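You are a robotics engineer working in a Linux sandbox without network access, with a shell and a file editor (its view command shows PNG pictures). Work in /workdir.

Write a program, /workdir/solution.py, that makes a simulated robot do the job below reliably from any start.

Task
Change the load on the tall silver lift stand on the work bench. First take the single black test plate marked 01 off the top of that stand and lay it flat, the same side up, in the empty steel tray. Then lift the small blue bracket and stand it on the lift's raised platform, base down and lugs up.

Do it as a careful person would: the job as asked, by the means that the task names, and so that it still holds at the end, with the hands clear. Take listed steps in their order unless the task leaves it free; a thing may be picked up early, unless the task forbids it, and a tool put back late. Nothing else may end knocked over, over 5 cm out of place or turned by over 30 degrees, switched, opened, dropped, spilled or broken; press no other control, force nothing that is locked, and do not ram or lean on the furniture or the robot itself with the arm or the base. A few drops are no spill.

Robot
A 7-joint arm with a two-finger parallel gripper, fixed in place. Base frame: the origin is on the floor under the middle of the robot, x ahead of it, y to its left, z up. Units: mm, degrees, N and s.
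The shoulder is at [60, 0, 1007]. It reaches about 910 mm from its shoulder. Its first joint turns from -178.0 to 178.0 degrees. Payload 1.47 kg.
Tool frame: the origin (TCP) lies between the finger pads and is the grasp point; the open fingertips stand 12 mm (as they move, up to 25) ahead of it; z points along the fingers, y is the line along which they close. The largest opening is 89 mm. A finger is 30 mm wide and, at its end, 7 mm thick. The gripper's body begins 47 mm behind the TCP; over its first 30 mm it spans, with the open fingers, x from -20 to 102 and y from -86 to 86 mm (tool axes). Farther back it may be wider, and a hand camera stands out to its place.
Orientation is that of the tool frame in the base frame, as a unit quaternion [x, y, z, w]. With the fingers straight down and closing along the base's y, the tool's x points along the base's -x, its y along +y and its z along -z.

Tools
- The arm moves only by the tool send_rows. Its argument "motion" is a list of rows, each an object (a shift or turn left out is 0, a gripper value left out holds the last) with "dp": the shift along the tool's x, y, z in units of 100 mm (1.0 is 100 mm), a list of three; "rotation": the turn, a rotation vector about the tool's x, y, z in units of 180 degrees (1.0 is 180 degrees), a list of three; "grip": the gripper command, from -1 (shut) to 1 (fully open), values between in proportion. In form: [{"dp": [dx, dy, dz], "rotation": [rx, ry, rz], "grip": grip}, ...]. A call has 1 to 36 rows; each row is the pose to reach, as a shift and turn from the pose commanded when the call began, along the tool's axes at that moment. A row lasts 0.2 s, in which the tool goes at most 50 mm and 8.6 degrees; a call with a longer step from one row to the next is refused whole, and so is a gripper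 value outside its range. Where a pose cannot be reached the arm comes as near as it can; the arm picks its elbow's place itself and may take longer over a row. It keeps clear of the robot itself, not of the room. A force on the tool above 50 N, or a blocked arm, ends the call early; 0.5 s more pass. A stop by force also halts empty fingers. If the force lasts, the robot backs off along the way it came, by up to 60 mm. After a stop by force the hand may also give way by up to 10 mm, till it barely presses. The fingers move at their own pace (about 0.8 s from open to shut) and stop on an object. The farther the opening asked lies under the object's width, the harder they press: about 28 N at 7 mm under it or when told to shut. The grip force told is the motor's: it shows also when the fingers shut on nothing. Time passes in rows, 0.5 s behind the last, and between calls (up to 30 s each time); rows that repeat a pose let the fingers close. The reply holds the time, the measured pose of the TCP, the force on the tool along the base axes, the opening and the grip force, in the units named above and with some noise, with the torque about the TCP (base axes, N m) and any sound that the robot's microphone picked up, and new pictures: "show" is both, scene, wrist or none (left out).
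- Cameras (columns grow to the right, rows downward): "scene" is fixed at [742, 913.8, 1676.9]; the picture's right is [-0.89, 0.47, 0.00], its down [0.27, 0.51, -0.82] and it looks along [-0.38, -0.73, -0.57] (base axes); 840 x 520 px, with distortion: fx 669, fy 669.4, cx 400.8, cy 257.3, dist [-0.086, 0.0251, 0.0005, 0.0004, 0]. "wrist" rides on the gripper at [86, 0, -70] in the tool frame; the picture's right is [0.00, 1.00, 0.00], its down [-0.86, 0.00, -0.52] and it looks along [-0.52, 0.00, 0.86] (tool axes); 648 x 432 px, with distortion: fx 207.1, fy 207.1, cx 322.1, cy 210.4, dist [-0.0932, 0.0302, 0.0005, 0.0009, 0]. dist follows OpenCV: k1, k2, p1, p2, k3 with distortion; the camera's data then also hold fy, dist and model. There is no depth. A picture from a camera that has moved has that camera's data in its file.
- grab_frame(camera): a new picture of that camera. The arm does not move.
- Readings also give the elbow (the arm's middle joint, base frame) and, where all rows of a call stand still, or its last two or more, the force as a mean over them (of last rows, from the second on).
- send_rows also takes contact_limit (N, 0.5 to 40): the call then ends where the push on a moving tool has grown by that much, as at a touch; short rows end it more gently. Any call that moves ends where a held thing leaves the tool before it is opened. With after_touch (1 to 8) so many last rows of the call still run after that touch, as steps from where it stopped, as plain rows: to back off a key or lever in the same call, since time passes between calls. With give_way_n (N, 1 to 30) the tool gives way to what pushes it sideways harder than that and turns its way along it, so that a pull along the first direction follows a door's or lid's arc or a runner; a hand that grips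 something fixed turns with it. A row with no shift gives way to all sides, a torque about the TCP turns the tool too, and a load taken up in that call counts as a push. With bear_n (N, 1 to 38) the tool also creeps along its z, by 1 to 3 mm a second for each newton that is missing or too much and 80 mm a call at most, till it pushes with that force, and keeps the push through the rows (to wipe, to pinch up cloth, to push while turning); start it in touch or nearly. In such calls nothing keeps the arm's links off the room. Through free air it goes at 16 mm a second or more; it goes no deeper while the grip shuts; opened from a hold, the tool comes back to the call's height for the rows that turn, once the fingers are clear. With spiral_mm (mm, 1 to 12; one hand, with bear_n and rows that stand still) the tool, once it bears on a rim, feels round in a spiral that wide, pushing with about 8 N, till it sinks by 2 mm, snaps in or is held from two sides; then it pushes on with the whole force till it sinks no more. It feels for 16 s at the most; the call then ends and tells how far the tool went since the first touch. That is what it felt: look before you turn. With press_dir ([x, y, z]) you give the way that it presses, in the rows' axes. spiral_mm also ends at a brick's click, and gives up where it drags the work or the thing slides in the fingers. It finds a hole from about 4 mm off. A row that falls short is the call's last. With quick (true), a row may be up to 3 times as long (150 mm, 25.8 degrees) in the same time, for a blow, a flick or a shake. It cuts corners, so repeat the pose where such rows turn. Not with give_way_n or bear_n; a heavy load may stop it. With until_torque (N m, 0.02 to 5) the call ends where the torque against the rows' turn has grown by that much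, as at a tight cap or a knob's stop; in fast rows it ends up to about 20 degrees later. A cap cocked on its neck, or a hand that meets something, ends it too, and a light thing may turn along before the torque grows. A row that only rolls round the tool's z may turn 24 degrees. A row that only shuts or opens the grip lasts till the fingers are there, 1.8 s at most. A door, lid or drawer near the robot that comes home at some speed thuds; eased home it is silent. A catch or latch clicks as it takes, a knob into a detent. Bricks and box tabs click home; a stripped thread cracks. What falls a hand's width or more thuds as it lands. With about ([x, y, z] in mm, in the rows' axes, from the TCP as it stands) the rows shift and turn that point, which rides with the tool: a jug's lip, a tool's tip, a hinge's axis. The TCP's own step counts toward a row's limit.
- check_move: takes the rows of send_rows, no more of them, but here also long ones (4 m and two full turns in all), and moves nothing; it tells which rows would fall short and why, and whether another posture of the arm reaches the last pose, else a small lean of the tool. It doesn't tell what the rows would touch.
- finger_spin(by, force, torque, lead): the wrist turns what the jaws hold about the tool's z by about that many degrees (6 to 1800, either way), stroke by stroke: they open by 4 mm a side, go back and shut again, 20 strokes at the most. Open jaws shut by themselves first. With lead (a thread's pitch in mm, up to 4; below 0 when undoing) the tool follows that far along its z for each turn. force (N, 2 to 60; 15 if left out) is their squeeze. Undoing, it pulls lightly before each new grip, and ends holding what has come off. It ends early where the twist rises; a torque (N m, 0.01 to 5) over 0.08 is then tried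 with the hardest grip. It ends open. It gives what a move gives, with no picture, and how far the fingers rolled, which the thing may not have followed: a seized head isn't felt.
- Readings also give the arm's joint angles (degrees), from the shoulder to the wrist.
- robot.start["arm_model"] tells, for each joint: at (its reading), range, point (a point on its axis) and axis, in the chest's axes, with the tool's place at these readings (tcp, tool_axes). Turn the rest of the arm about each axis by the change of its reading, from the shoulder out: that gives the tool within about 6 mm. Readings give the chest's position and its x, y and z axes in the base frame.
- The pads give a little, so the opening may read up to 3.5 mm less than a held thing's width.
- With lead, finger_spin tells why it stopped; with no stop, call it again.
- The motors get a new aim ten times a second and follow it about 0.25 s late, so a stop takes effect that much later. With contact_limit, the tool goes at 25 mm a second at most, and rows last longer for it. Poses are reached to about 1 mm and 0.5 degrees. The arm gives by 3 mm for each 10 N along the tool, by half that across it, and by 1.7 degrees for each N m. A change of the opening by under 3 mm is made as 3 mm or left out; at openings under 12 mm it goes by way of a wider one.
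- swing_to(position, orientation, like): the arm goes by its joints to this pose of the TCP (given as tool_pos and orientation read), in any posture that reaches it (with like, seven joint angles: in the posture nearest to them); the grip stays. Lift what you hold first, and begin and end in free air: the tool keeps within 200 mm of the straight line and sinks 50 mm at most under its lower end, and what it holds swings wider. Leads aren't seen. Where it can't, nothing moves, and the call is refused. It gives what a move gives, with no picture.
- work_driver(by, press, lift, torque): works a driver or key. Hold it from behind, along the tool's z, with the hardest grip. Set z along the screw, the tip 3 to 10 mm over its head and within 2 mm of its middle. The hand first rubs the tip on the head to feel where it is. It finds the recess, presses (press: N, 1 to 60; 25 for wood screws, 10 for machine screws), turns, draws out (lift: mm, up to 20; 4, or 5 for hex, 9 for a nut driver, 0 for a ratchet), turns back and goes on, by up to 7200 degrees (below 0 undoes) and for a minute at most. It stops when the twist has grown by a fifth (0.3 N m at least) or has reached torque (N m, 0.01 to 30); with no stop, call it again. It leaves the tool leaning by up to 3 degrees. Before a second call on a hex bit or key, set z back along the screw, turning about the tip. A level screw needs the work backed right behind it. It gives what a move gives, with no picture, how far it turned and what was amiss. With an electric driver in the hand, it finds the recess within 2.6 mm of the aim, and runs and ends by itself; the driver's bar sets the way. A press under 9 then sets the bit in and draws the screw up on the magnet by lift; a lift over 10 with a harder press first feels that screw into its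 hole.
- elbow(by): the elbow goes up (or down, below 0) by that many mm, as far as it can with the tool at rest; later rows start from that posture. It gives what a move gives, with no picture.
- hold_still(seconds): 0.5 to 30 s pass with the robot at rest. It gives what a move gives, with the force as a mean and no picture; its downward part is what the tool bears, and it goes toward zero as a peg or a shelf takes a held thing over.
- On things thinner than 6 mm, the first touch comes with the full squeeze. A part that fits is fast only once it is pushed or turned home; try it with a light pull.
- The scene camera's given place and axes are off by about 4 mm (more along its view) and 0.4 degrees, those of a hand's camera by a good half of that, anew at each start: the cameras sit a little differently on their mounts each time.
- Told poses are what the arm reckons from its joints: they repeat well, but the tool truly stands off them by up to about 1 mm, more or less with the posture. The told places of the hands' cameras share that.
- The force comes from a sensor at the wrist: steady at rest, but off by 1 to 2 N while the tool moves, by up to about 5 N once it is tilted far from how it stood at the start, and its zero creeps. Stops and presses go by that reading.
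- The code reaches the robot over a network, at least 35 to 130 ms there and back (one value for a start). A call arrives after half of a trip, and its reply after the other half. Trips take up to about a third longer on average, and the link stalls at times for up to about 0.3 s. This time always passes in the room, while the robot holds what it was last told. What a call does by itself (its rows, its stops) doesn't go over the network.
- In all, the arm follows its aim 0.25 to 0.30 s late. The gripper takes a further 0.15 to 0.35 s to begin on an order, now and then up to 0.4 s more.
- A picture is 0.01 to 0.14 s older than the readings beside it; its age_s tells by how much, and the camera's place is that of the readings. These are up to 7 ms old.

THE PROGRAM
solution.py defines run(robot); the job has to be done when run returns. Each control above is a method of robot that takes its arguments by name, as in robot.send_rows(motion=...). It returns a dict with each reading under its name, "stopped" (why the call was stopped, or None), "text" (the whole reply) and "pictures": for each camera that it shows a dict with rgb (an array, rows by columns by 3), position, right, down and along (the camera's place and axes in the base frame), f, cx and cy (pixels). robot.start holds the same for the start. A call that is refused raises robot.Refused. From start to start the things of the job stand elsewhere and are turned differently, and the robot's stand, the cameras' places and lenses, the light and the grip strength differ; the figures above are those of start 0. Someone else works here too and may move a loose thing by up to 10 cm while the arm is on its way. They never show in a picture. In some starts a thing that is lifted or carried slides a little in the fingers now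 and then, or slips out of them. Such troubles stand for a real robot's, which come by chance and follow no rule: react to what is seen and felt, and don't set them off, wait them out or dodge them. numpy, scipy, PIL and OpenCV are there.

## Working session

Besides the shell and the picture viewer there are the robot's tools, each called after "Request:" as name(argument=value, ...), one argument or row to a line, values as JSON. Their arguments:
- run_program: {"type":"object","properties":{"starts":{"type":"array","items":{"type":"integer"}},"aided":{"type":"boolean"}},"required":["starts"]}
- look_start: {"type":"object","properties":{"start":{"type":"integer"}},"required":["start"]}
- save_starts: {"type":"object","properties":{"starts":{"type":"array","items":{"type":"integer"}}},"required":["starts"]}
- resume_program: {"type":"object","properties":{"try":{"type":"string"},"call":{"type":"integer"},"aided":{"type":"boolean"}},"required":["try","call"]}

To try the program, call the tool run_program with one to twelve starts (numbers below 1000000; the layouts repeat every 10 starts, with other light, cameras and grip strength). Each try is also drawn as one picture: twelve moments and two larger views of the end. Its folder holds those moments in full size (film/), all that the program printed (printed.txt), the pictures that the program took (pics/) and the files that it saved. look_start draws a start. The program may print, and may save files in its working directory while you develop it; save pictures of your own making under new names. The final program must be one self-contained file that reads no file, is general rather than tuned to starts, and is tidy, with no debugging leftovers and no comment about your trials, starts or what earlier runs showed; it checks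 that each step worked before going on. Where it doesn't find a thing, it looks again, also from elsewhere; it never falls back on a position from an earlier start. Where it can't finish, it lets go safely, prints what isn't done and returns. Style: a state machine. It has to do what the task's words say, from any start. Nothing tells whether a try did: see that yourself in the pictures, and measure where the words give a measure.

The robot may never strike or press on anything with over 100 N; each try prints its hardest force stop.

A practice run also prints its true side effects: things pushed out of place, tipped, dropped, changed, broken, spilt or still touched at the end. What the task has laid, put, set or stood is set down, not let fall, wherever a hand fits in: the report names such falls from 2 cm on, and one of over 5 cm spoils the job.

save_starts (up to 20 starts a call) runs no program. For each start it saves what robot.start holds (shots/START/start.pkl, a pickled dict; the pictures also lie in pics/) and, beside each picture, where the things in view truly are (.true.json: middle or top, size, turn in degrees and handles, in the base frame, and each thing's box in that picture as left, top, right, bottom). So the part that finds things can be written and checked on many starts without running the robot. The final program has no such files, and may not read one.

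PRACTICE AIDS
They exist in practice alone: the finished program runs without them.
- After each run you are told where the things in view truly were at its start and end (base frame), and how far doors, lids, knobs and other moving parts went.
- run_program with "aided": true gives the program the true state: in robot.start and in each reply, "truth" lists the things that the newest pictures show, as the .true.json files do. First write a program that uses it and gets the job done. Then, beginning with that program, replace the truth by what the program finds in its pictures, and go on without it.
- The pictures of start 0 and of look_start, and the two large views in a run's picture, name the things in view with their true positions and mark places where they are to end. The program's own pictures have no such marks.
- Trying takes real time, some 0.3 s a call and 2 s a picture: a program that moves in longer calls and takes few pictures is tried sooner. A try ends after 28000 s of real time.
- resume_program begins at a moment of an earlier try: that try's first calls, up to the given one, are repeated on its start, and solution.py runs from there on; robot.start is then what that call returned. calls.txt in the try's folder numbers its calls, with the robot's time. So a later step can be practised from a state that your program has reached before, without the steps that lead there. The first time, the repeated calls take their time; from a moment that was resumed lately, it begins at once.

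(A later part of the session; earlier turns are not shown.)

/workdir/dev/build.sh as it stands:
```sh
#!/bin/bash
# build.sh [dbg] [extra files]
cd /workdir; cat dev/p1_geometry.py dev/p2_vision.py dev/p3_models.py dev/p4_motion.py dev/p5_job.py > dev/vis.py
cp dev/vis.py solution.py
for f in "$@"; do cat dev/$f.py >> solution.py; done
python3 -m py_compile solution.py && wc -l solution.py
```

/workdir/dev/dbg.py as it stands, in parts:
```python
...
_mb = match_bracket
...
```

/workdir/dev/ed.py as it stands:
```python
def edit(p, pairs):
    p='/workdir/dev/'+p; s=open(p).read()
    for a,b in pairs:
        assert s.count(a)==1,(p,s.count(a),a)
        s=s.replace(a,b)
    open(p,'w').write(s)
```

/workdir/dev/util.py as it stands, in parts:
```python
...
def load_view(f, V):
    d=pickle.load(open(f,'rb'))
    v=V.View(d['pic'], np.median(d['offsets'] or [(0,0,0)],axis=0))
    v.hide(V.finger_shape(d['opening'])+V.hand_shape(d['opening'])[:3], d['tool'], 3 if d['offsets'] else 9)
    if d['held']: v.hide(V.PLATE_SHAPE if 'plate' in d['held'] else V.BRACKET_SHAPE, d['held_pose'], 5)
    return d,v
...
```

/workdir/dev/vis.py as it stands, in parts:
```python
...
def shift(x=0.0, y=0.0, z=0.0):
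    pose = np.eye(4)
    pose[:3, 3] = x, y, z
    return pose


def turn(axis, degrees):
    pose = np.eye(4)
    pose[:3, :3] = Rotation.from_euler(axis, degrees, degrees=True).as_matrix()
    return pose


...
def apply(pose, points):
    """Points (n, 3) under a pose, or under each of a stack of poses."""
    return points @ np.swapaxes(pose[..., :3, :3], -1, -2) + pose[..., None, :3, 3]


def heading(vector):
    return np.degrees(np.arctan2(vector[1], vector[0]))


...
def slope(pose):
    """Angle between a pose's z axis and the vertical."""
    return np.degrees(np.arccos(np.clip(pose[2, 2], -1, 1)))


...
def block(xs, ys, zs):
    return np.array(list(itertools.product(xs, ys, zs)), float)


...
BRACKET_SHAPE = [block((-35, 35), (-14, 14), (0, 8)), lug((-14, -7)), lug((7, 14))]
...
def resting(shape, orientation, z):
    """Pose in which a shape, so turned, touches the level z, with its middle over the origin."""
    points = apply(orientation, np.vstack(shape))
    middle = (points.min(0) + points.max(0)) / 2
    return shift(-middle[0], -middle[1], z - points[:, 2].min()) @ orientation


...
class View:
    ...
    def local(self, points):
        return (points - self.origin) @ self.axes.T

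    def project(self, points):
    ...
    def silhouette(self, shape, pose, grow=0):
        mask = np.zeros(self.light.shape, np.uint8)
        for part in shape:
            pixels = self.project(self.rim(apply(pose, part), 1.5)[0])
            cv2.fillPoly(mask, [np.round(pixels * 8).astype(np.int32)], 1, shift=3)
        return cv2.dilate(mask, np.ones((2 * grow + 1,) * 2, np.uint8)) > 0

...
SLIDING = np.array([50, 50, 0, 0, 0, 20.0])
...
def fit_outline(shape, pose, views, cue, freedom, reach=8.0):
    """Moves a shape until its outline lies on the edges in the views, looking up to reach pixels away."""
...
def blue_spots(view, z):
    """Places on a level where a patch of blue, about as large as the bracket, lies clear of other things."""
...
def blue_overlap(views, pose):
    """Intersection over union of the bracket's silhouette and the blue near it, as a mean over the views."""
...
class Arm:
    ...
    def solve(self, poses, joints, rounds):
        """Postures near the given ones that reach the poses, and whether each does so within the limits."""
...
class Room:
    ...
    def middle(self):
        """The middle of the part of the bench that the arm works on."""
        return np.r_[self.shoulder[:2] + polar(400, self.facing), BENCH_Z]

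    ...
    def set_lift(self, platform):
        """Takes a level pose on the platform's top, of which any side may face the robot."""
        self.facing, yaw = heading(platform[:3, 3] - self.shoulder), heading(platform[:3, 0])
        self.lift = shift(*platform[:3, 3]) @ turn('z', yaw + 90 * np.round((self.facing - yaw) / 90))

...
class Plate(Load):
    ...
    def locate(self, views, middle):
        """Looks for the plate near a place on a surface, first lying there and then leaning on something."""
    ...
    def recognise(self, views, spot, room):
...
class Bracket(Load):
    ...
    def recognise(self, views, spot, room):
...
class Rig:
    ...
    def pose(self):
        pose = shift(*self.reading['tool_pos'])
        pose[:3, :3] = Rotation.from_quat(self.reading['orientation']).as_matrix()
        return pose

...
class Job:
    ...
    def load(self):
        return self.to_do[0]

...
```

```bash
cd /workdir && cat dev/p2_vision.py; cat dev/t_rec.py | head -60
```

```text
# ---------------------------------------------------------------- vision

class View:
    """One picture, its colours scaled so that the bench is (1, 1, 1), with its camera."""

    def __init__(self, picture, offset=(0, 0, 0)):
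        self.axes = np.array([picture['right'], picture['down'], picture['along']], float)
        self.origin = np.array(picture['position'], float) + np.array(offset) @ self.axes
        self.focus = np.array([picture['f'], picture.get('fy', picture['f'])], float)
        self.centre = np.array([picture['cx'], picture['cy']], float)
        self.lens = np.array(picture.get('dist', np.zeros(5)), float)

        rgb = cv2.GaussianBlur(np.asarray(picture['rgb'], np.float32), (0, 0), 0.6)
        red, green, blue = cv2.split(rgb)
        level = (red + green) / 2
        wood = (level > 80) & (blue < 0.65 * level) & (blue > 0.35 * level) & (abs(green - 1.08 * red) < 0.17 * level)
        self.colour = rgb / (np.median(rgb[wood], axis=0) if wood.any() else np.float32([155, 165, 80]))
        red, green, blue = cv2.split(self.colour)
        self.light = (red + green) / 2
        self.yellow = (self.light - 0.6 * blue) / 0.4          # bench 1, grey 0, blue below 0
        self.warmth = self.yellow + 2 * self.light             # lowest for what is dark blue
        self.bench = (self.yellow > 0.55 * self.light + 0.03) & (abs(green - red) < 0.13 * self.light + 0.02)
        self.blue = self.yellow < -0.35 * self.light - 0.15
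        self.visible = np.ones(self.light.shape, bool)

    def within(self, frame):
        """The same view, for poses given in another frame."""
        other = copy.copy(self)
        other.axes, other.origin = self.axes @ frame[:3, :3], (self.origin - frame[:3, 3]) @ frame[:3, :3]
        return other

    def local(self, points):
        return (points - self.origin) @ self.axes.T

    def project(self, points):
        local = self.local(points)
        x, y = np.moveaxis(np.clip(local[..., :2] / np.maximum(local[..., 2:], 1.0), -3, 3), -1, 0)
        k1, k2, p1, p2, k3 = self.lens
        r2 = x * x + y * y
        gain = 1 + r2 * (k1 + r2 * (k2 + r2 * k3))
        bent = np.stack([x * gain + 2 * p1 * x * y + p2 * (r2 + 2 * x * x),
                         y * gain + 2 * p2 * x * y + p1 * (r2 + 2 * y * y)], -1)
        return bent * self.focus + self.centre

    def sample(self, image, pixels):
        """An image's values at a 2-D array of pixel positions; 0 outside of the picture."""
        return cv2.remap(image.astype(np.float32, copy=False), pixels.astype(np.float32), None, cv2.INTER_LINEAR)

    def rim(self, points, spacing):
        """Points round the outline of a convex part, about spacing pixels apart, and the way it runs there."""
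        local = self.local(points)
        flat = local[:, :2] / np.maximum(local[:, 2:], 1.0)
        order = cv2.convexHull(flat.astype(np.float32), returnPoints=False)[:, 0]
        along, ways = [], []
        for a, b in zip(order, np.roll(order, -1)):
            count = int(np.clip(np.linalg.norm(flat[b] - flat[a]) * self.focus[0] / spacing + 0.5, 1, 80))
            way = points[b] - points[a]
            along.append(points[a] + np.outer((np.arange(count) + 0.5) / count, way))
            ways.append(np.tile(way / max(np.linalg.norm(way), 1e-6), (count, 1)))
        return np.vstack(along), np.vstack(ways)

    def silhouette(self, shape, pose, grow=0):
        mask = np.zeros(self.light.shape, np.uint8)
        for part in shape:
            pixels = self.project(self.rim(apply(pose, part), 1.5)[0])
            cv2.fillPoly(mask, [np.round(pixels * 8).astype(np.int32)], 1, shift=3)
        return cv2.dilate(mask, np.ones((2 * grow + 1,) * 2, np.uint8)) > 0

    def hide(self, shape, pose, grow):
        self.visible &= ~self.silhouette(shape, pose, grow)

    def outline(self, shape, pose):
        """Points on a shape's outline, in its own frame, with their pixels and outward normals."""
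        rims = [self.rim(apply(pose, part), 3.0) for part in shape]
        polygons = [self.project(points).astype(np.float32) for points, _ in rims]
        found = []
        for index, (points, ways) in enumerate(rims):
            pixels = self.project(points)
            runs = self.project(points + 0.2 * ways) - pixels
            normals = np.c_[runs[:, 1], -runs[:, 0]] / np.maximum(np.linalg.norm(runs, axis=1), 1e-9)[:, None]
            outer = np.array([all(cv2.pointPolygonTest(polygon, tuple(pixel), False) < 0
                                  for other, polygon in enumerate(polygons) if other != index)
                              for pixel in pixels + normals])
            found.append(np.c_[apply(np.linalg.inv(pose), points), pixels, normals][outer if outer.any() else [0]])
        return np.split(np.vstack(found), [3, 5], axis=1)

    def edges(self, pixels, normals, reach, cue):
        """Offset and strength of the best edge along each normal; strength -1 where the place is hidden."""
        steps = np.arange(-reach - 0.5, reach + 0.75, 0.5)
        lines = pixels[:, None] + steps[:, None] * normals[:, None]
        along = normals[:, None, ::-1] * (1, -1)
        values = np.mean([self.sample(getattr(self, cue), lines + k * along) for k in (-2, 0, 2)], axis=0)
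        rise = values[:, 2:] - values[:, :-2]
        if cue == 'colour':
            rise = np.linalg.norm(rise, axis=-1) / np.sqrt(3)
        free = self.sample(self.visible, lines) > 0.99
        rise = np.where(free[:, 2:] & free[:, :-2], rise, 0)
        steps = steps[1:-1]
        peak = (rise[:, 1:-1] >= rise[:, :-2]) & (rise[:, 1:-1] > rise[:, 2:])
        merit = np.sqrt(np.maximum(rise[:, 1:-1], 0)) * peak * np.exp(-(steps[1:-1] / reach) ** 2)
        best, rows = merit.argmax(1) + 1, np.arange(len(rise))
        before, top, after = (rise[rows, best + k] for k in (-1, 0, 1))
        offsets = steps[best] + 0.25 * (after - before) / np.maximum(2 * top - before - after, 1e-6)
        strength = np.where(merit.max(1) > 0, top, 0)
        return np.clip(offsets, -reach, reach), np.where(free[:, len(steps) // 2 + 1], strength, -1)


def level_grid(middle, reach, cell, z):
    """Points of a square grid on a level; rows run along y, columns along x."""
    steps = np.arange(-reach, reach + cell / 2, cell)
    x, y = np.meshgrid(middle[0] + steps, middle[1] + steps)
    return np.dstack([x, y, np.full_like(x, z)])


# How far a fit may shift along and turn about the axes of its frame.
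SLIDING = np.array([50, 50, 0, 0, 0, 20.0])
LEVEL = np.array([50, 50, 30, 0, 0, 20.0])
LOOSE = np.array([50, 50, 30, 20, 20, 20.0])
BETWEEN_PADS = np.array([3, 0, 3, 0, 3, 0.0])
FAINTEST_EDGE = {'light': 0.02, 'colour': 0.02, 'yellow': 0.08, 'warmth': 0.1}


@dataclass
class Fit:
    pose: np.ndarray
    support: float     # share of the visible outline that lies on an edge
    seen: float        # share of the outline that is visible, in the best view

    def good(self, support=0.7, seen=0.35):
        return self.support >= support and self.seen >= seen


def fit_outline(shape, pose, views, cue, freedom, reach=8.0):
    """Moves a shape until its outline lies on the edges in the views, looking up to reach pixels away."""
    free = np.flatnonzero(freedom)
    total = np.zeros(len(free))
    for span in np.maximum(reach * np.array([1, 1, 0.7, 0.7, 0.5, 0.35, 0.25, 0, 0]), 2.0):
        matrix, vector = np.diag(freedom[free] ** -2.0), -total * freedom[free] ** -2.0
        for view in views:
            points, pixels, normals = view.outline(shape, pose)
            offsets, strength = view.edges(pixels, normals, span, cue)
            weights = np.clip(strength / (4 * FAINTEST_EDGE[cue]), 0, 1) / (1 + (offsets / (0.35 * span)) ** 2)
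            rates = np.column_stack([
                ((view.project(apply(nudged(pose, 0.1 * np.eye(6)[k]), points)) - pixels) * normals).sum(1) / 0.1
                for k in free])
            matrix += rates.T @ (rates * weights[:, None])
            vector += rates.T @ (offsets * weights)
        change = np.zeros(6)
        change[free] = np.linalg.solve(matrix, vector)
        total += change[free]
        pose = nudged(pose, change)
    on_edge, seen = [], []
    for view in views:
        offsets, strength = view.edges(*view.outline(shape, pose)[1:], 3.0, cue)
        on_edge.extend(((abs(offsets) < 1.5) & (strength > FAINTEST_EDGE[cue]))[strength >= 0])
        seen.append(np.mean(strength >= 0))
    return Fit(pose, np.mean(on_edge or [0]), max(seen))


def mount_offset(picture, tool, opening):
    """How far the hand camera sits off its told place, judged by the fingertips in its picture, or None."""
    view = View(picture)
    view.hide(finger_pair(opening, 34, (9, 14), (-45, -19)) + finger_pair(opening, 34, (-4, 14), (-45, -30)), tool, 3)
    fit = Fit(tool, 0, 0)
    for reach in (10, 3):
        fit = fit_outline(finger_pair(opening, 29, (0.3, 7.8), (-40, -1.7)), fit.pose, [view], 'light',
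                          np.array([3, 3, 3, 0, 0, 0.0]), reach)
    return view.axes @ (tool - fit.pose)[:3, 3] if fit.good(0.75) else None


def rectangle_scores(view, size, cue, grid, yaws):
    """For each yaw and place, how well a rectangle with a plain top that is not bench matches the view."""
    cell = grid[0, 1, 0] - grid[0, 0, 0]
    pixels = view.project(grid)
    seen = cv2.erode(np.float32(view.sample(view.visible, pixels) > 0.99), np.ones((3, 3), np.uint8))
    image = cv2.GaussianBlur(view.sample(getattr(view, cue), pixels), (0, 0), 0.8)
    gx, gy = (np.atleast_3d(cv2.Sobel(image, -1, *order, scale=1 / 8)) for order in ((1, 0), (0, 1)))
    xx, yy, xy = (gx * gx).mean(2), (gy * gy).mean(2), (gx * gy).mean(2)
    edge = (xx + yy) / (xx + yy + FAINTEST_EDGE[cue] ** 2) * seen
    double_angle = (xx - yy + 2j * xy) / (xx + yy + 1e-9) * edge
    unfit = np.maximum(edge, view.sample(view.bench, pixels) * seen)

    half = np.array(size) / 2
    window = level_grid((0, 0), cell * np.ceil(np.hypot(*half) / cell + 2), cell, 0)
    scores = []
    for yaw in yaws:
        u, v = np.moveaxis(abs(window @ turn('z', yaw)[:3, :2]) - half, -1, 0)
        ends, sides = np.exp(-(u / cell) ** 2) * (v < 0), np.exp(-(v / cell) ** 2) * (u < 0)
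        inside = np.float32((u < -3 * cell) & (v < -3 * cell))
        across = np.float32((double_angle * np.exp(-2j * np.radians(yaw))).real)
        length = np.maximum(cv2.filter2D(seen, -1, ends + sides), 0.7 * (ends + sides).sum())
        area = np.maximum(cv2.filter2D(seen, -1, inside), 10)
        scores.append(cv2.filter2D(across, -1, ends - sides) / length - cv2.filter2D(unfit, -1, inside) / area)
    return np.array(scores)


def peaks(values, grid, least, spacing):
    """The cells of the few highest values over a grid that are above least and spacing apart."""
    values, cells = values.copy(), []
    while len(cells) < 3 and values.max() > least:
        cells.append(np.unravel_index(values.argmax(), values.shape))
        values[np.linalg.norm(grid - grid[cells[-1]], axis=-1) < spacing] = -np.inf
    return cells


def match_rectangles(views, size, cue, planes, reach):
    """The best matches in all views together, as (score, pose), for a rectangle in the x-y plane of some poses."""
    grid = level_grid((0, 0), reach, min(size) / 28, 0)
    yaws = range(0, 90 if size[0] == size[1] else 180, 5)
    matches = []
    for plane in planes:
        scores = np.mean([rectangle_scores(view.within(plane), size, cue, grid, yaws) for view in views], axis=0)
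        best, turned = scores.max(0), scores.argmax(0)
        matches += [(best[cell], plane @ shift(*grid[cell]) @ turn('z', yaws[turned[cell]]))
                    for cell in peaks(best, grid, 0.15, min(size) / 2)]
    return sorted(matches, key=lambda match: -match[0])[:9]


def find_rectangle(shape, size, views, cue, freedom, planes, reach):
    """The pose of a flat rectangular thing whose top lies about in one of the planes, or None."""
    top = np.vstack(shape)[:, 2].max()
    fits = [(score, fit_outline(shape, pose @ shift(z=-top), views, cue, freedom, 6.0))
            for score, pose in match_rectangles(views, size, cue, planes, reach)]
    found = [(score + fit.support, fit.pose) for score, fit in fits
             if fit.good(0.68, 0.5) and score + fit.support > 1.1]
    return max(found, key=lambda item: item[0])[1] if found else None


def dark_spots(views, middle, reach):
    """Places on the level of middle where a dark patch, about as large as the plate, lies among lighter things."""
    grid = level_grid(middle, reach, 5.0, middle[2])
    dark, seen = np.sum([[view.sample(image, view.project(grid))
                          for image in ((view.light < 0.5) & ~view.blue & view.visible, view.visible)]
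                         for view in views], axis=0)
    inner, outer = (cv2.blur(dark, (size, size)) / np.maximum(cv2.blur(seen, (size, size)), 0.5) for size in (11, 31))
    return [grid[cell] for cell in peaks(inner - outer, grid, 0.35, PLATE_SIZE)]


def shows_mark(view, pose):
    """Whether the face of the plate that is turned to the camera bears the white number in a corner."""
    side = np.sign((view.origin - pose[:3, 3]) @ pose[:3, 2])
    grid = level_grid((0, 0), 37, 0.5, side * PLATE_THICK / 2)
    pixels = view.project(apply(pose, grid))
    face = view.sample(view.light, pixels)
    ground = cv2.morphologyEx(cv2.GaussianBlur(face, (0, 0), 1.5), cv2.MORPH_OPEN, np.ones((25, 25), np.uint8))
    corners = (abs(grid[..., :2]).min(-1) > 20) & (abs(grid[..., :2]).max(-1) < 36)
    writing = (face - ground > 0.09) & corners & (view.sample(view.visible, pixels) > 0.99)
    return writing.sum() > 40


def blue_spots(view, z):
    """Places on a level where a patch of blue, about as large as the bracket, lies clear of other things."""
    count, labels, stats, _ = cv2.connectedComponentsWithStats(
        cv2.morphologyEx(np.uint8(view.blue & view.visible), cv2.MORPH_CLOSE, np.ones((3, 3), np.uint8)))
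    spots = []
    for label in range(1, count):
        if stats[label, cv2.CC_STAT_AREA] < 25:
            continue
        pixel = np.argwhere(labels == label).mean(0)[::-1]
        flat = cv2.undistortPoints(((pixel - view.centre) / view.focus)[None, None], np.eye(3), view.lens)[0, 0]
        ray = np.append(flat, 1) @ view.axes
        depth = (z - view.origin[2]) / min(ray[2], -1e-6)
        area = stats[label, cv2.CC_STAT_AREA] * (depth / view.focus[0]) ** 2 / np.linalg.norm(ray)
        if 500 < area < 4500 and depth < 1500:
            spots.append(view.origin + depth * ray)
    return spots


def blue_overlap(views, pose):
    """Intersection over union of the bracket's silhouette and the blue near it, as a mean over the views."""
    overlaps = []
    for view in views:
        body = view.silhouette(BRACKET_SHAPE, pose) & view.visible
        near = view.silhouette([block((-50, 50), (-30, 30), (-12, 50))], pose) & view.visible
        if body.sum() > 30:
            overlaps.append((body & view.blue).sum() / (body | view.blue & near).sum())
    return np.mean(overlaps or [0.0])


# The ways in which the bracket can lie: on its base, on its side, or on its lugs and one end.
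BRACKET_LIES = [(np.eye(4), 180), (turn('x', 90), 360), (turn('y', 134.5), 360)]


def match_bracket(views, spot, z):
    """The lie of the bracket near a spot on the level z that explains the views best, as (overlap, pose)."""
    fits = []
    for orientation, period in BRACKET_LIES:
        guesses = [shift(*spot[:2]) @ resting(BRACKET_SHAPE, turn('z', yaw) @ orientation, z)
                   for yaw in range(0, period, 20)]
        guesses.sort(key=lambda pose: -blue_overlap(views, pose))
        for guess in guesses[:period // 120]:
            pose = fit_outline(BRACKET_SHAPE, guess, views, 'warmth', SLIDING).pose
            fits.append((blue_overlap(views, pose), pose))
    fits.sort(key=lambda item: -item[0])
    if len(views) > 1:
        for _, guess in fits[:3]:
            pose = fit_outline(BRACKET_SHAPE, guess, views, 'warmth', LOOSE).pose
            fits.append((blue_overlap(views, pose) - 0.04, pose))
    return max(fits, key=lambda item: item[0])


import sys; sys.path.insert(0,'/workdir/dev')
from util import *; import vis as V, re, os
V.GREY=float(sys.argv[1])
st = pickle.load(open('/workdir/shots/0/start.pkl','rb'))
class R: start = st
job = V.Job(R); room = job.room
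res=[]; _mb=V.match_bracket; last=[None]
def mb(*a):
    last[0]=_mb(*a); return last[0]
V.match_bracket=mb
for run in sorted(glob.glob('/workdir/runs/01[34789]_*')):
    fs=sorted(glob.glob(run+'/v_*.pkl')); k=0; done=set()
    while k<len(fs)-1:
        d=pickle.load(open(fs[k],'rb'))
        if d['state']!=['inspect']: k+=1; continue
        (d1,v1),(d2,v2)=load_view(fs[k],V),load_view(fs[k+1],V); k+=2
        if d2['state']!=['inspect']: k-=1; continue
        # point looked at
        A=sum(np.eye(3)-np.outer(v.axes[2],v.axes[2]) for v in (v1,v2)); b=sum((np.eye(3)-np.outer(v.axes[2],v.axes[2]))@v.origin for v in (v1,v2)); spot=np.linalg.solve(A,b)
        t=d2['truth'].get('small blue bracket')
        key=(tuple(np.round(spot/15)),tuple(t['centre']) if t else 0)
        if key in done or t is None: continue
        done.add(key)
        room.set_lift(d2['lift']); room.tray=d2['tray']; last[0]=None
        job.bracket.recognise([v1,v2],spot,room)
        if last[0] is None: continue
        s,p=last[0]; c=V.apply(p,np.array([[0,0,19.]]))[0]
        err=np.linalg.norm(c-t['centre']); dt=abs(V.slope(p)-t['tilt'])
        res.append((s,err,dt,np.linalg.norm(spot-t['centre']),t['tilt'],os.path.basename(run),k-1))
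ok=[r for r in res if r[1]<5 and r[2]<8]; bad=[r for r in res if r not in ok]
print('GREY',V.GREY,len(ok),'right; lowest'); [print('  %.2f err %.1f dt %.1f off %.0f tilt %d %s %d'%r) for r in sorted(ok)[:7]]
print(len(bad),'wrong; highest'); [print('  %.2f err %.1f dt %.1f off %.0f tilt %d %s %d'%r) for r in sorted(bad)[::-1][:14]]
```

```bash
cd /workdir && dev/build.sh >/dev/null; cat dev/util.py | head -40; cat > dev/t_onlift.py <<'E'
import sys; sys.path.insert(0,'/workdir/dev')
from util import *; import vis as V, os
np.set_printoptions(precision=1, suppress=True)
ims=[]
for run,k in (('035_start80',22),('035_start84',18),('035_start88',41)):
    (d1,v1),(d2,v2)=[load_view(f'/workdir/runs/{run}/v_{i:03d}.pkl',V) for i in (k,k+1)]
    print(run,d1['state'],d2['state'])
    views=[v1,v2]; level=d2['lift'][2,3]; t=d2['truth']['small blue bracket']
    true=V.shift(*t['centre'])@V.turn('z',t['yaw'])@V.shift(z=-19)
    sp=[V.blue_spots(v,level+17) for v in views]; print(' spots',sp,'true',t['centre'],'cams',[v.origin for v in views])
    spot=np.mean([min(s,key=lambda o:np.linalg.norm(o-true[:3,3])) for s in sp if s],0)
    print(' true overlap',V.blue_overlap(views,true), V.blue_overlap(views,V.fit_outline(V.BRACKET_SHAPE,true,views,'warmth',V.SLIDING).pose))
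    for o,period in V.BRACKET_LIES:
        g=[V.shift(*spot[:2])@V.resting(V.BRACKET_SHAPE,V.turn('z',yaw)@o,level) for yaw in range(0,period,20)]
        g.sort(key=lambda p:-V.blue_overlap(views,p))
        for p in g[:4]:
            f=V.fit_outline(V.BRACKET_SHAPE,p,views,'warmth',V.SLIDING)
            print('   slope %.0f yaw %.0f ov %.2f -> yaw %.0f ov %.2f support %.2f'%(V.slope(p),V.heading(p[:3,0]),V.blue_overlap(views,p),V.heading(f.pose[:3,0]),V.blue_overlap(views,f.pose),f.support),f.pose[:3,3])
    row=[]
    for d,v in ((d1,v1),(d2,v2)):
        im=np.ascontiguousarray(d['pic']['rgb'][...,::-1]); c=v.project(true[:3,3][None]+(0,0,19))[0].astype(int)
        m=im.copy(); m[v.blue]=(255,0,255)
        crop=lambda a: cv2.resize(a[max(0,c[1]-50):c[1]+50,max(0,c[0]-50):c[0]+50],(300,300),interpolation=cv2.INTER_CUBIC)
        row+=[crop(im),crop(m)]
    ims.append(np.hstack(row))
cv2.imwrite('/tmp/onlift.png',np.vstack(ims))
E
python3 dev/t_onlift.py
```

```text
import sys,glob,pickle,time,json
import numpy as np, cv2
from scipy.spatial.transform import Rotation
np.set_printoptions(precision=2,suppress=True,linewidth=170)
def tool(d):
    T=np.eye(4); T[:3,3]=d['tool_pos']; T[:3,:3]=Rotation.from_quat(d['orientation']).as_matrix(); return T
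def overlay(rgb,v,items,k=3,box=None):
    im=cv2.resize((255*(rgb/255.)**.65).astype(np.uint8),None,fx=k,fy=k,interpolation=cv2.INTER_CUBIC)
    for shape,pose,col in items:
        for p in v.outline(shape,pose)[1]: cv2.circle(im,tuple(((p+.5)*k*4-2).round().astype(int)),4,col,-1,cv2.LINE_AA,2)
    return im if box is None else im[box[1]*k:box[3]*k,box[0]*k:box[2]*k]
def save(f,im): cv2.imwrite(f,np.ascontiguousarray(im[...,::-1]))
def pic(png):
    p=json.load(open(png[:-3]+'json')); p['rgb']=cv2.imread(png)[...,::-1].copy(); return p
def load_view(f, V):
    d=pickle.load(open(f,'rb'))
    v=V.View(d['pic'], np.median(d['offsets'] or [(0,0,0)],axis=0))
    v.hide(V.finger_shape(d['opening'])+V.hand_shape(d['opening'])[:3], d['tool'], 3 if d['offsets'] else 9)
    if d['held']: v.hide(V.PLATE_SHAPE if 'plate' in d['held'] else V.BRACKET_SHAPE, d['held_pose'], 5)
    return d,v
def true_pose(d, V, name):
    t=d['truth'][{'plate':'black test plate','tray':'parts tray','bracket':'small blue bracket','lift':'lift platen top'}[name]]
    c=t.get('centre',t.get('top')); z={'plate':c[2]-.5,'tray':900,'bracket':c[2]-19,'lift':c[2]}[name]
    return V.shift(c[0],c[1],z)@V.turn('z',t['yaw'])
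035_start80 ['inspect'] ['inspect']
 spots [[array([ 595.1,  513.9, 1230.6])], [array([ 585.5,  504.7, 1230.6])]] true [597.0, 515.0, 1232.0] cams [array([ 546.3,  465.7, 1418.7]), array([ 480.2,  399.2, 1357.7])]
 true overlap 0.865618526584161 0.8734316408229452
   slope 0 yaw 40 ov 0.71 -> yaw 45 ov 0.67 support 0.62 [ 588.4  507.  1213.6]
   slope 0 yaw 60 ov 0.64 -> yaw 45 ov 0.80 support 0.74 [ 592.4  511.2 1213.6]
   slope 0 yaw 20 ov 0.58 -> yaw 45 ov 0.80 support 0.74 [ 592.5  511.1 1213.6]
   slope 0 yaw 80 ov 0.53 -> yaw 70 ov 0.55 support 0.26 [ 590.2  507.2 1213.6]
   slope 90 yaw 180 ov 0.52 -> yaw -177 ov 0.50 support 0.40 [ 592.3  487.1 1227.6]
   slope 90 yaw -160 ov 0.51 -> yaw -153 ov 0.48 support 0.34 [ 589.4  499.7 1227.6]
   slope 90 yaw 80 ov 0.51 -> yaw 86 ov 0.52 support 0.31 [ 570.3  512.7 1227.6]
   slope 90 yaw 60 ov 0.51 -> yaw 62 ov 0.47 support 0.34 [ 579.4  507.3 1227.6]
   slope 134 yaw -140 ov 0.75 -> yaw -135 ov 0.77 support 0.70 [ 588.5  507.1 1244.2]
   slope 134 yaw -120 ov 0.67 -> yaw -135 ov 0.77 support 0.71 [ 588.6  507.1 1244.2]
   slope 134 yaw 40 ov 0.60 -> yaw 41 ov 0.59 support 0.45 [ 596.4  514.1 1244.2]
   slope 134 yaw -160 ov 0.59 -> yaw -135 ov 0.77 support 0.70 [ 588.6  507.1 1244.2]
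035_start84 ['inspect'] ['inspect']
 spots [[array([ 560.3,  476.9, 1230.6])], [array([ 551.5,  468.3, 1230.6])]] true [562.0, 479.0, 1232.0] cams [array([ 511.5,  431.2, 1410.6]), array([ 446.6,  369.4, 1348.9])]
 true overlap 0.8485942534633325 0.8463782623182474
   slope 0 yaw 40 ov 0.70 -> yaw 44 ov 0.65 support 0.54 [ 553.5  470.1 1213.6]
   slope 0 yaw 60 ov 0.63 -> yaw 45 ov 0.76 support 0.65 [ 557.4  474.2 1213.6]
   slope 0 yaw 20 ov 0.58 -> yaw 44 ov 0.76 support 0.66 [ 557.8  474.3 1213.6]
   slope 0 yaw 80 ov 0.53 -> yaw 63 ov 0.60 support 0.20 [ 555.6  472.5 1213.6]
   slope 90 yaw 60 ov 0.51 -> yaw 62 ov 0.49 support 0.31 [ 546.9  472.4 1227.6]
   slope 90 yaw -160 ov 0.51 -> yaw -154 ov 0.49 support 0.33 [ 556.1  464.2 1227.6]
   slope 90 yaw 180 ov 0.51 -> yaw -178 ov 0.50 support 0.38 [ 557.5  450.8 1227.6]
   slope 90 yaw 80 ov 0.50 -> yaw 85 ov 0.53 support 0.30 [ 537.4  477.9 1227.6]
   slope 134 yaw -140 ov 0.74 -> yaw -135 ov 0.75 support 0.69 [ 554.   470.7 1244.2]
   slope 134 yaw -120 ov 0.65 -> yaw -135 ov 0.74 support 0.69 [ 554.   470.7 1244.2]
   slope 134 yaw 40 ov 0.61 -> yaw 43 ov 0.59 support 0.44 [ 561.6  476.8 1244.2]
   slope 134 yaw -160 ov 0.58 -> yaw -136 ov 0.75 support 0.69 [ 554.1  470.7 1244.2]
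035_start88 ['inspect'] ['inspect']
 spots [[array([ 596.3,  513.8, 1231.2])], [array([ 587.2,  504.1, 1231.2])]] true [598.0, 516.0, 1232.0] cams [array([ 549.3,  467.9, 1417. ]), array([ 482. ,  403.1, 1355.4])]
 true overlap 0.8704212697065672 0.8854924807862368
   slope 0 yaw 40 ov 0.71 -> yaw 44 ov 0.65 support 0.61 [ 589.   506.3 1214.2]
   slope 0 yaw 60 ov 0.63 -> yaw 45 ov 0.66 support 0.62 [ 589.2  506.8 1214.2]
   slope 0 yaw 20 ov 0.57 -> yaw 43 ov 0.66 support 0.61 [ 589.5  506.3 1214.2]
   slope 0 yaw 80 ov 0.53 -> yaw 72 ov 0.54 support 0.20 [ 590.9  506.9 1214.2]
   slope 90 yaw -160 ov 0.51 -> yaw -154 ov 0.48 support 0.36 [ 591.2  499.7 1228.2]
   slope 90 yaw 180 ov 0.51 -> yaw -177 ov 0.50 support 0.43 [ 593.7  487.  1228.2]
   slope 90 yaw 60 ov 0.51 -> yaw 62 ov 0.47 support 0.35 [ 581.9  507.6 1228.2]
   slope 90 yaw 80 ov 0.50 -> yaw 86 ov 0.52 support 0.33 [ 571.8  512.4 1228.2]
   slope 134 yaw -140 ov 0.75 -> yaw -135 ov 0.76 support 0.69 [ 590.   507.2 1244.8]
   slope 134 yaw -120 ov 0.66 -> yaw -135 ov 0.76 support 0.70 [ 590.   507.2 1244.8]
   slope 134 yaw 40 ov 0.60 -> yaw 42 ov 0.60 support 0.42 [ 597.   513.5 1244.8]
   slope 134 yaw -160 ov 0.59 -> yaw -135 ov 0.76 support 0.70 [ 590.   507.2 1244.8]
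```

View /tmp/onlift.png

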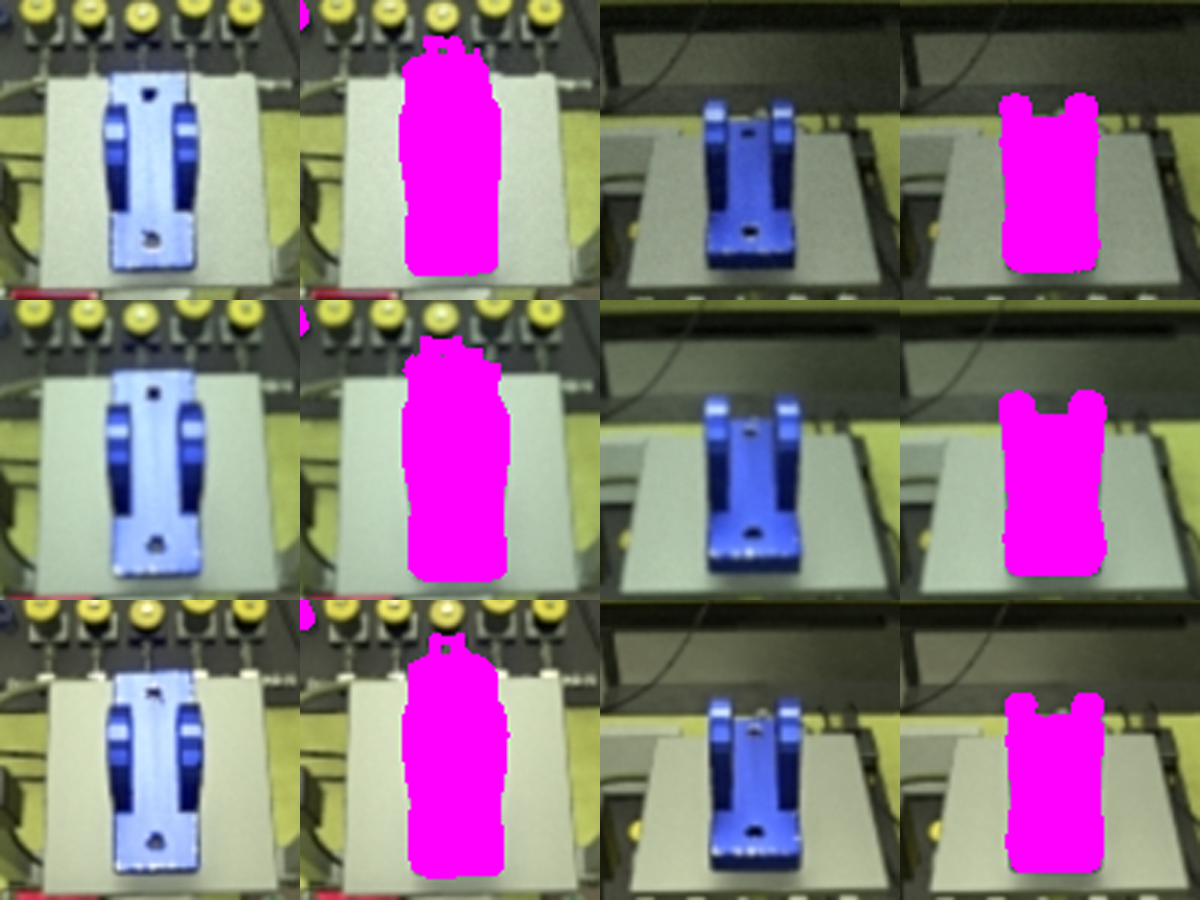

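```bash
cd /workdir && cp dev/vis.py dev/vis_old.py && cd dev && python3 - <<'E'
from ed import edit
edit('p2_vision.py',[
('''    def sample(self, image, pixels):
''','''    def locate(self, patch, z):
        """The place on the level z that the middle of a patch of the picture shows, and the patch's area there."""
        pixel = np.argwhere(patch).mean(0)[::-1]
        flat = cv2.undistortPoints(((pixel - self.centre) / self.focus)[None, None], np.eye(3), self.lens)[0, 0]
        ray = np.append(flat, 1) @ self.axes
        depth = (z - self.origin[2]) / min(ray[2], -1e-6)
        return self.origin + depth * ray, patch.sum() * (depth / self.focus[0]) ** 2 / np.linalg.norm(ray)

    def sample(self, image, pixels):
'''),
('''    spots = []
    for label in range(1, count):
        if stats[label, cv2.CC_STAT_AREA] < 25:
            continue
        pixel = np.argwhere(labels == label).mean(0)[::-1]
        flat = cv2.undistortPoints(((pixel - view.centre) / view.focus)[None, None], np.eye(3), view.lens)[0, 0]
        ray = np.append(flat, 1) @ view.axes
        depth = (z - view.origin[2]) / min(ray[2], -1e-6)
        area = stats[label, cv2.CC_STAT_AREA] * (depth / view.focus[0]) ** 2 / np.linalg.norm(ray)
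        if 500 < area < 4500 and depth < 1500:
            spots.append(view.origin + depth * ray)
    return spots


def blue_overlap(views, pose):
    """Intersection over union of the bracket's silhouette and the blue near it, as a mean over the views."""
    overlaps = []
    for view in views:
        body = view.silhouette(BRACKET_SHAPE, pose) & view.visible
        near = view.silhouette([block((-50, 50), (-30, 30), (-12, 50))], pose) & view.visible
        if body.sum() > 30:
            overlaps.append((body & view.blue).sum() / (body | view.blue & near).sum())
    return np.mean(overlaps or [0.0])
''','''    patches = [view.locate(labels == label, z) for label in range(1, count) if stats[label, cv2.CC_STAT_AREA] >= 25]
    return [spot for spot, area in patches if 500 < area < 4500 and view.local(spot)[2] < 1500]


def bracket_patches(views, pose):
    """For each view that shows it, the bracket's silhouette at a pose and the blue near it."""
    for view in views:
        body = view.silhouette(BRACKET_SHAPE, pose) & view.visible
        if body.sum() > 30:
            yield view, body, view.silhouette([block((-50, 50), (-30, 30), (-12, 50))], pose) & view.visible & view.blue


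def blue_overlap(views, pose):
    """Intersection over union of the bracket's silhouette and the blue near it, as a mean over the views."""
    return np.mean([(body & blue).sum() / (body | blue).sum() for _, body, blue in bracket_patches(views, pose)] or 0)


def centred_on_blue(views, pose, z):
    """A pose shifted along the level z so that the bracket's silhouette and the blue near it have the same middle."""
    shifts = [view.locate(blue, z)[0] - view.locate(body, z)[0]
              for view, body, blue in bracket_patches(views, pose) if blue.any()]
    return shift(*np.mean(shifts or [np.zeros(3)], axis=0)) @ pose
'''),
('''        for guess in guesses[:period // 120]:
            pose = fit_outline(BRACKET_SHAPE, guess, views, 'warmth', SLIDING).pose
''','''        for guess in guesses[:period // 90]:
            pose = fit_outline(BRACKET_SHAPE, centred_on_blue(views, guess, z + 17), views, 'warmth', SLIDING).pose
''')])
E
cd /workdir && dev/build.sh && cat > dev/t_rec2.py <<'E'
import sys; sys.path.insert(0,'/workdir/dev')
from util import *; import importlib, os
V=importlib.import_module(sys.argv[1])
st = pickle.load(open('/workdir/shots/0/start.pkl','rb'))
class R: start = st
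job = V.Job(R); room = job.room
res=[]; _mb=V.match_bracket; last=[None]; cpu=[]
def mb(*a):
    t=time.process_time(); last[0]=_mb(*a); cpu.append(time.process_time()-t); return last[0]
V.match_bracket=mb
for run in sorted(glob.glob('/workdir/runs/01[34789]_*')+glob.glob('/workdir/runs/02[014-9]_*')+glob.glob('/workdir/runs/03*_*')):
    fs=sorted(glob.glob(run+'/v_*.pkl')); k=0; done=set()
    while k<len(fs)-1:
        d=pickle.load(open(fs[k],'rb'))
        if d['state']!=['inspect']: k+=1; continue
        (d1,v1),(d2,v2)=load_view(fs[k],V),load_view(fs[k+1],V); k+=2
        if d2['state']!=['inspect']: k-=1; continue
        A=sum(np.eye(3)-np.outer(v.axes[2],v.axes[2]) for v in (v1,v2)); b=sum((np.eye(3)-np.outer(v.axes[2],v.axes[2]))@v.origin for v in (v1,v2)); spot=np.linalg.solve(A,b)
        t=d2['truth'].get('small blue bracket'); p=d2['truth'].get('black test plate')
        key=(tuple(np.round(spot/15)),tuple(t['centre']) if t else 0)
        if key in done or t is None or np.linalg.norm(spot-t['centre'])>130: continue
        done.add(key)
        room.set_lift(d2['lift']); room.tray=d2['tray']; last[0]=None
        job.bracket.recognise([v1,v2],spot,room)
        if last[0] is None: continue
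        s,p=last[0]; c=V.apply(p,np.array([[0,0,19.]]))[0]
        err=np.linalg.norm(c-t['centre']); dt=abs(V.slope(p)-t['tilt'])
        res.append((s,err,dt,np.linalg.norm(spot-t['centre']),t['tilt'],os.path.basename(run),k-1))
ok=[r for r in res if r[1]<5 and r[2]<8]; bad=[r for r in res if r not in ok]
print(sys.argv[1],len(ok),'right; cpu %.2f; mean err %.2f; lowest'%(np.mean(cpu),np.mean([r[1] for r in ok]))); [print('  %.2f err %.1f dt %.1f off %.0f tilt %d %s %d'%r) for r in sorted(ok)[:5]]
print(len(bad),'wrong; highest'); [print('  %.2f err %.1f dt %.1f off %.0f tilt %d %s %d'%r) for r in sorted(bad)[::-1][:30]]
E
(OMP_NUM_THREADS=1 timeout 560 python3 dev/t_rec2.py vis_old > /tmp/r_old.txt 2>&1 &) ; OMP_NUM_THREADS=1 timeout 560 python3 dev/t_rec2.py vis > /tmp/r_new.txt 2>&1; cat /tmp/r_old.txt /tmp/r_new.txt
```

```text
1646 solution.py
vis_old 268 right; cpu 0.69; mean err 0.91; lowest
  0.65 err 1.1 dt 0.5 off 5 tilt 135 019_start37 21
  0.65 err 1.3 dt 0.5 off 16 tilt 135 019_start37 17
  0.78 err 1.1 dt 0.5 off 100 tilt 135 028_start70 19
  0.79 err 1.7 dt 0.0 off 4 tilt 0 031_start78 11
  0.79 err 1.8 dt 0.0 off 4 tilt 0 030_start78 13
6 wrong; highest
  0.85 err 2.2 dt 8.3 off 5 tilt 95 021_start44 28
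  0.80 err 5.9 dt 0.0 off 23 tilt 0 035_start85 26
  0.77 err 2.4 dt 134.5 off 16 tilt 0 035_start80 22
  0.76 err 1.9 dt 134.5 off 19 tilt 0 035_start88 41
  0.75 err 2.3 dt 134.5 off 21 tilt 0 035_start84 18
  0.70 err 2.6 dt 134.5 off 106 tilt 0 021_start44 63
vis 273 right; cpu 0.91; mean err 0.86; lowest
  0.65 err 1.1 dt 0.5 off 5 tilt 135 019_start37 21
  0.65 err 1.3 dt 0.5 off 16 tilt 135 019_start37 17
  0.78 err 1.1 dt 0.5 off 100 tilt 135 028_start70 19
  0.79 err 1.7 dt 0.0 off 4 tilt 0 031_start78 11
  0.79 err 1.8 dt 0.0 off 4 tilt 0 030_start78 13
1 wrong; highest
  0.68 err 20.9 dt 134.5 off 44 tilt 0 021_start62 15
```

```bash
cd /workdir && cat > /tmp/t1.py <<'E'
import sys; sys.path.insert(0,'/workdir/dev')
from util import *; import vis as V, os
np.set_printoptions(precision=1, suppress=True)
ims=[]
for run,k in (('021_start62',15),):
    (d1,v1),(d2,v2)=[load_view(f'/workdir/runs/{run}/v_{i:03d}.pkl',V) for i in (k,k+1)]
    views=[v1,v2]; t=d2['truth']['small blue bracket']; print(t, d1['truth']['small blue bracket']); level=900 if t['centre'][2]<1000 else d2['lift'][2,3]
    true=V.shift(*t['centre'])@V.turn('z',t['yaw'])@V.shift(z=-19)
    sp=[V.blue_spots(v,level+17) for v in views]; print(' spots',sp,'true',t['centre'],'cams',[v.origin for v in views])
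    spot=np.mean([min(s,key=lambda o:np.linalg.norm(o-true[:3,3])) for s in sp if s],0)
    print(' true overlap',V.blue_overlap(views,true), V.blue_overlap(views,V.fit_outline(V.BRACKET_SHAPE,true,views,'warmth',V.SLIDING).pose))
    for o,period in V.BRACKET_LIES:
        g=[V.shift(*spot[:2])@V.resting(V.BRACKET_SHAPE,V.turn('z',yaw)@o,level) for yaw in range(0,period,20)]
        g.sort(key=lambda p:-V.blue_overlap(views,p))
        for p in g[:4]:
            c=V.centred_on_blue(views,p,level+17)
            f=V.fit_outline(V.BRACKET_SHAPE,c,views,'warmth',V.SLIDING)
            print('   slope %.0f yaw %.0f ov %.2f centred %.2f -> yaw %.0f ov %.2f support %.2f'%(V.slope(p),V.heading(p[:3,0]),V.blue_overlap(views,p),V.blue_overlap(views,c),V.heading(f.pose[:3,0]),V.blue_overlap(views,f.pose),f.support),p[:3,3],c[:3,3],f.pose[:3,3])
    row=[]
    for d,v in ((d1,v1),(d2,v2)):
        im=np.ascontiguousarray(d['pic']['rgb'][...,::-1]); c=v.project(true[:3,3][None]+(0,0,19))[0].astype(int)
        m=im.copy(); m[v.blue]=(255,0,255); m[~v.visible]//=2
        crop=lambda a: cv2.resize(a[max(0,c[1]-70):c[1]+70,max(0,c[0]-70):c[0]+70],(300,300),interpolation=cv2.INTER_CUBIC)
        row+=[crop(im),crop(m)]
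    ims.append(np.hstack(row))
cv2.imwrite('/tmp/onlift.png',np.vstack(ims))
E
python3 /tmp/t1.py
```

```text
{'name': 'small blue bracket', 'centre': [434.0, 294.0, 941.0], 'size': [70.0, 28.0, 38.0], 'yaw': -155.0, 'tilt': 0, 'foot_top_z': [922.0, 960.0]} {'name': 'small blue bracket', 'centre': [434.0, 294.0, 941.0], 'size': [70.0, 28.0, 38.0], 'yaw': -155.0, 'tilt': 0, 'foot_top_z': [922.0, 960.0]}
 spots [[array([435.1, 291.7, 917. ])], [array([433.7, 304.2, 917. ])]] true [434.0, 294.0, 941.0] cams [array([ 428.1,  307.1, 1108.3]), array([ 399.6,  209.2, 1074.4])]
 true overlap 0.8930107478599136 0.8958402004211667
   slope 0 yaw 20 ov 0.59 centred 0.59 -> yaw 19 ov 0.61 support 0.35 [434.4 297.9 900. ] [436.6 300.  900. ] [439.1 296.3 900. ]
   slope 0 yaw 40 ov 0.55 centred 0.56 -> yaw 34 ov 0.58 support 0.29 [434.4 297.9 900. ] [437.  300.9 900. ] [439.2 298.5 900. ]
   slope 0 yaw 0 ov 0.53 centred 0.53 -> yaw 5 ov 0.56 support 0.31 [434.4 297.9 900. ] [435.9 299.6 900. ] [436.4 298.7 900. ]
   slope 0 yaw 60 ov 0.45 centred 0.46 -> yaw 58 ov 0.46 support 0.30 [434.4 297.9 900. ] [436.9 302.3 900. ] [438.7 302.2 900. ]
   slope 90 yaw 20 ov 0.51 centred 0.48 -> yaw 25 ov 0.53 support 0.41 [433.  310.2 914. ] [430.8 311.7 914. ] [430.  307.1 914. ]
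   slope 90 yaw -160 ov 0.49 centred 0.51 -> yaw -162 ov 0.51 support 0.24 [435.8 285.7 914. ] [439.1 286.6 914. ] [439.1 285.3 914. ]
   slope 90 yaw -140 ov 0.47 centred 0.47 -> yaw -143 ov 0.49 support 0.22 [437.  293.1 914. ] [442.7 288.7 914. ] [440.9 288.8 914. ]
   slope 90 yaw 40 ov 0.44 centred 0.47 -> yaw 27 ov 0.52 support 0.34 [431.8 302.8 914. ] [426.6 309.9 914. ] [429.8 308.3 914. ]
   slope 134 yaw -160 ov 0.60 centred 0.65 -> yaw -158 ov 0.65 support 0.33 [431.4 296.8 930.6] [426.  293.6 930.6] [426.6 290.5 930.6]
   slope 134 yaw -140 ov 0.57 centred 0.61 -> yaw -147 ov 0.64 support 0.28 [431.9 295.9 930.6] [427.6 291.5 930.6] [426.4 290.  930.6]
   slope 134 yaw 180 ov 0.56 centred 0.59 -> yaw -171 ov 0.63 support 0.30 [431.2 297.9 930.6] [425.2 296.5 930.6] [424.6 294.7 930.6]
   slope 134 yaw 20 ov 0.53 centred 0.54 -> yaw 23 ov 0.55 support 0.34 [437.4 299.  930.6] [441.5 299.6 930.6] [444.  297.6 930.6]
```

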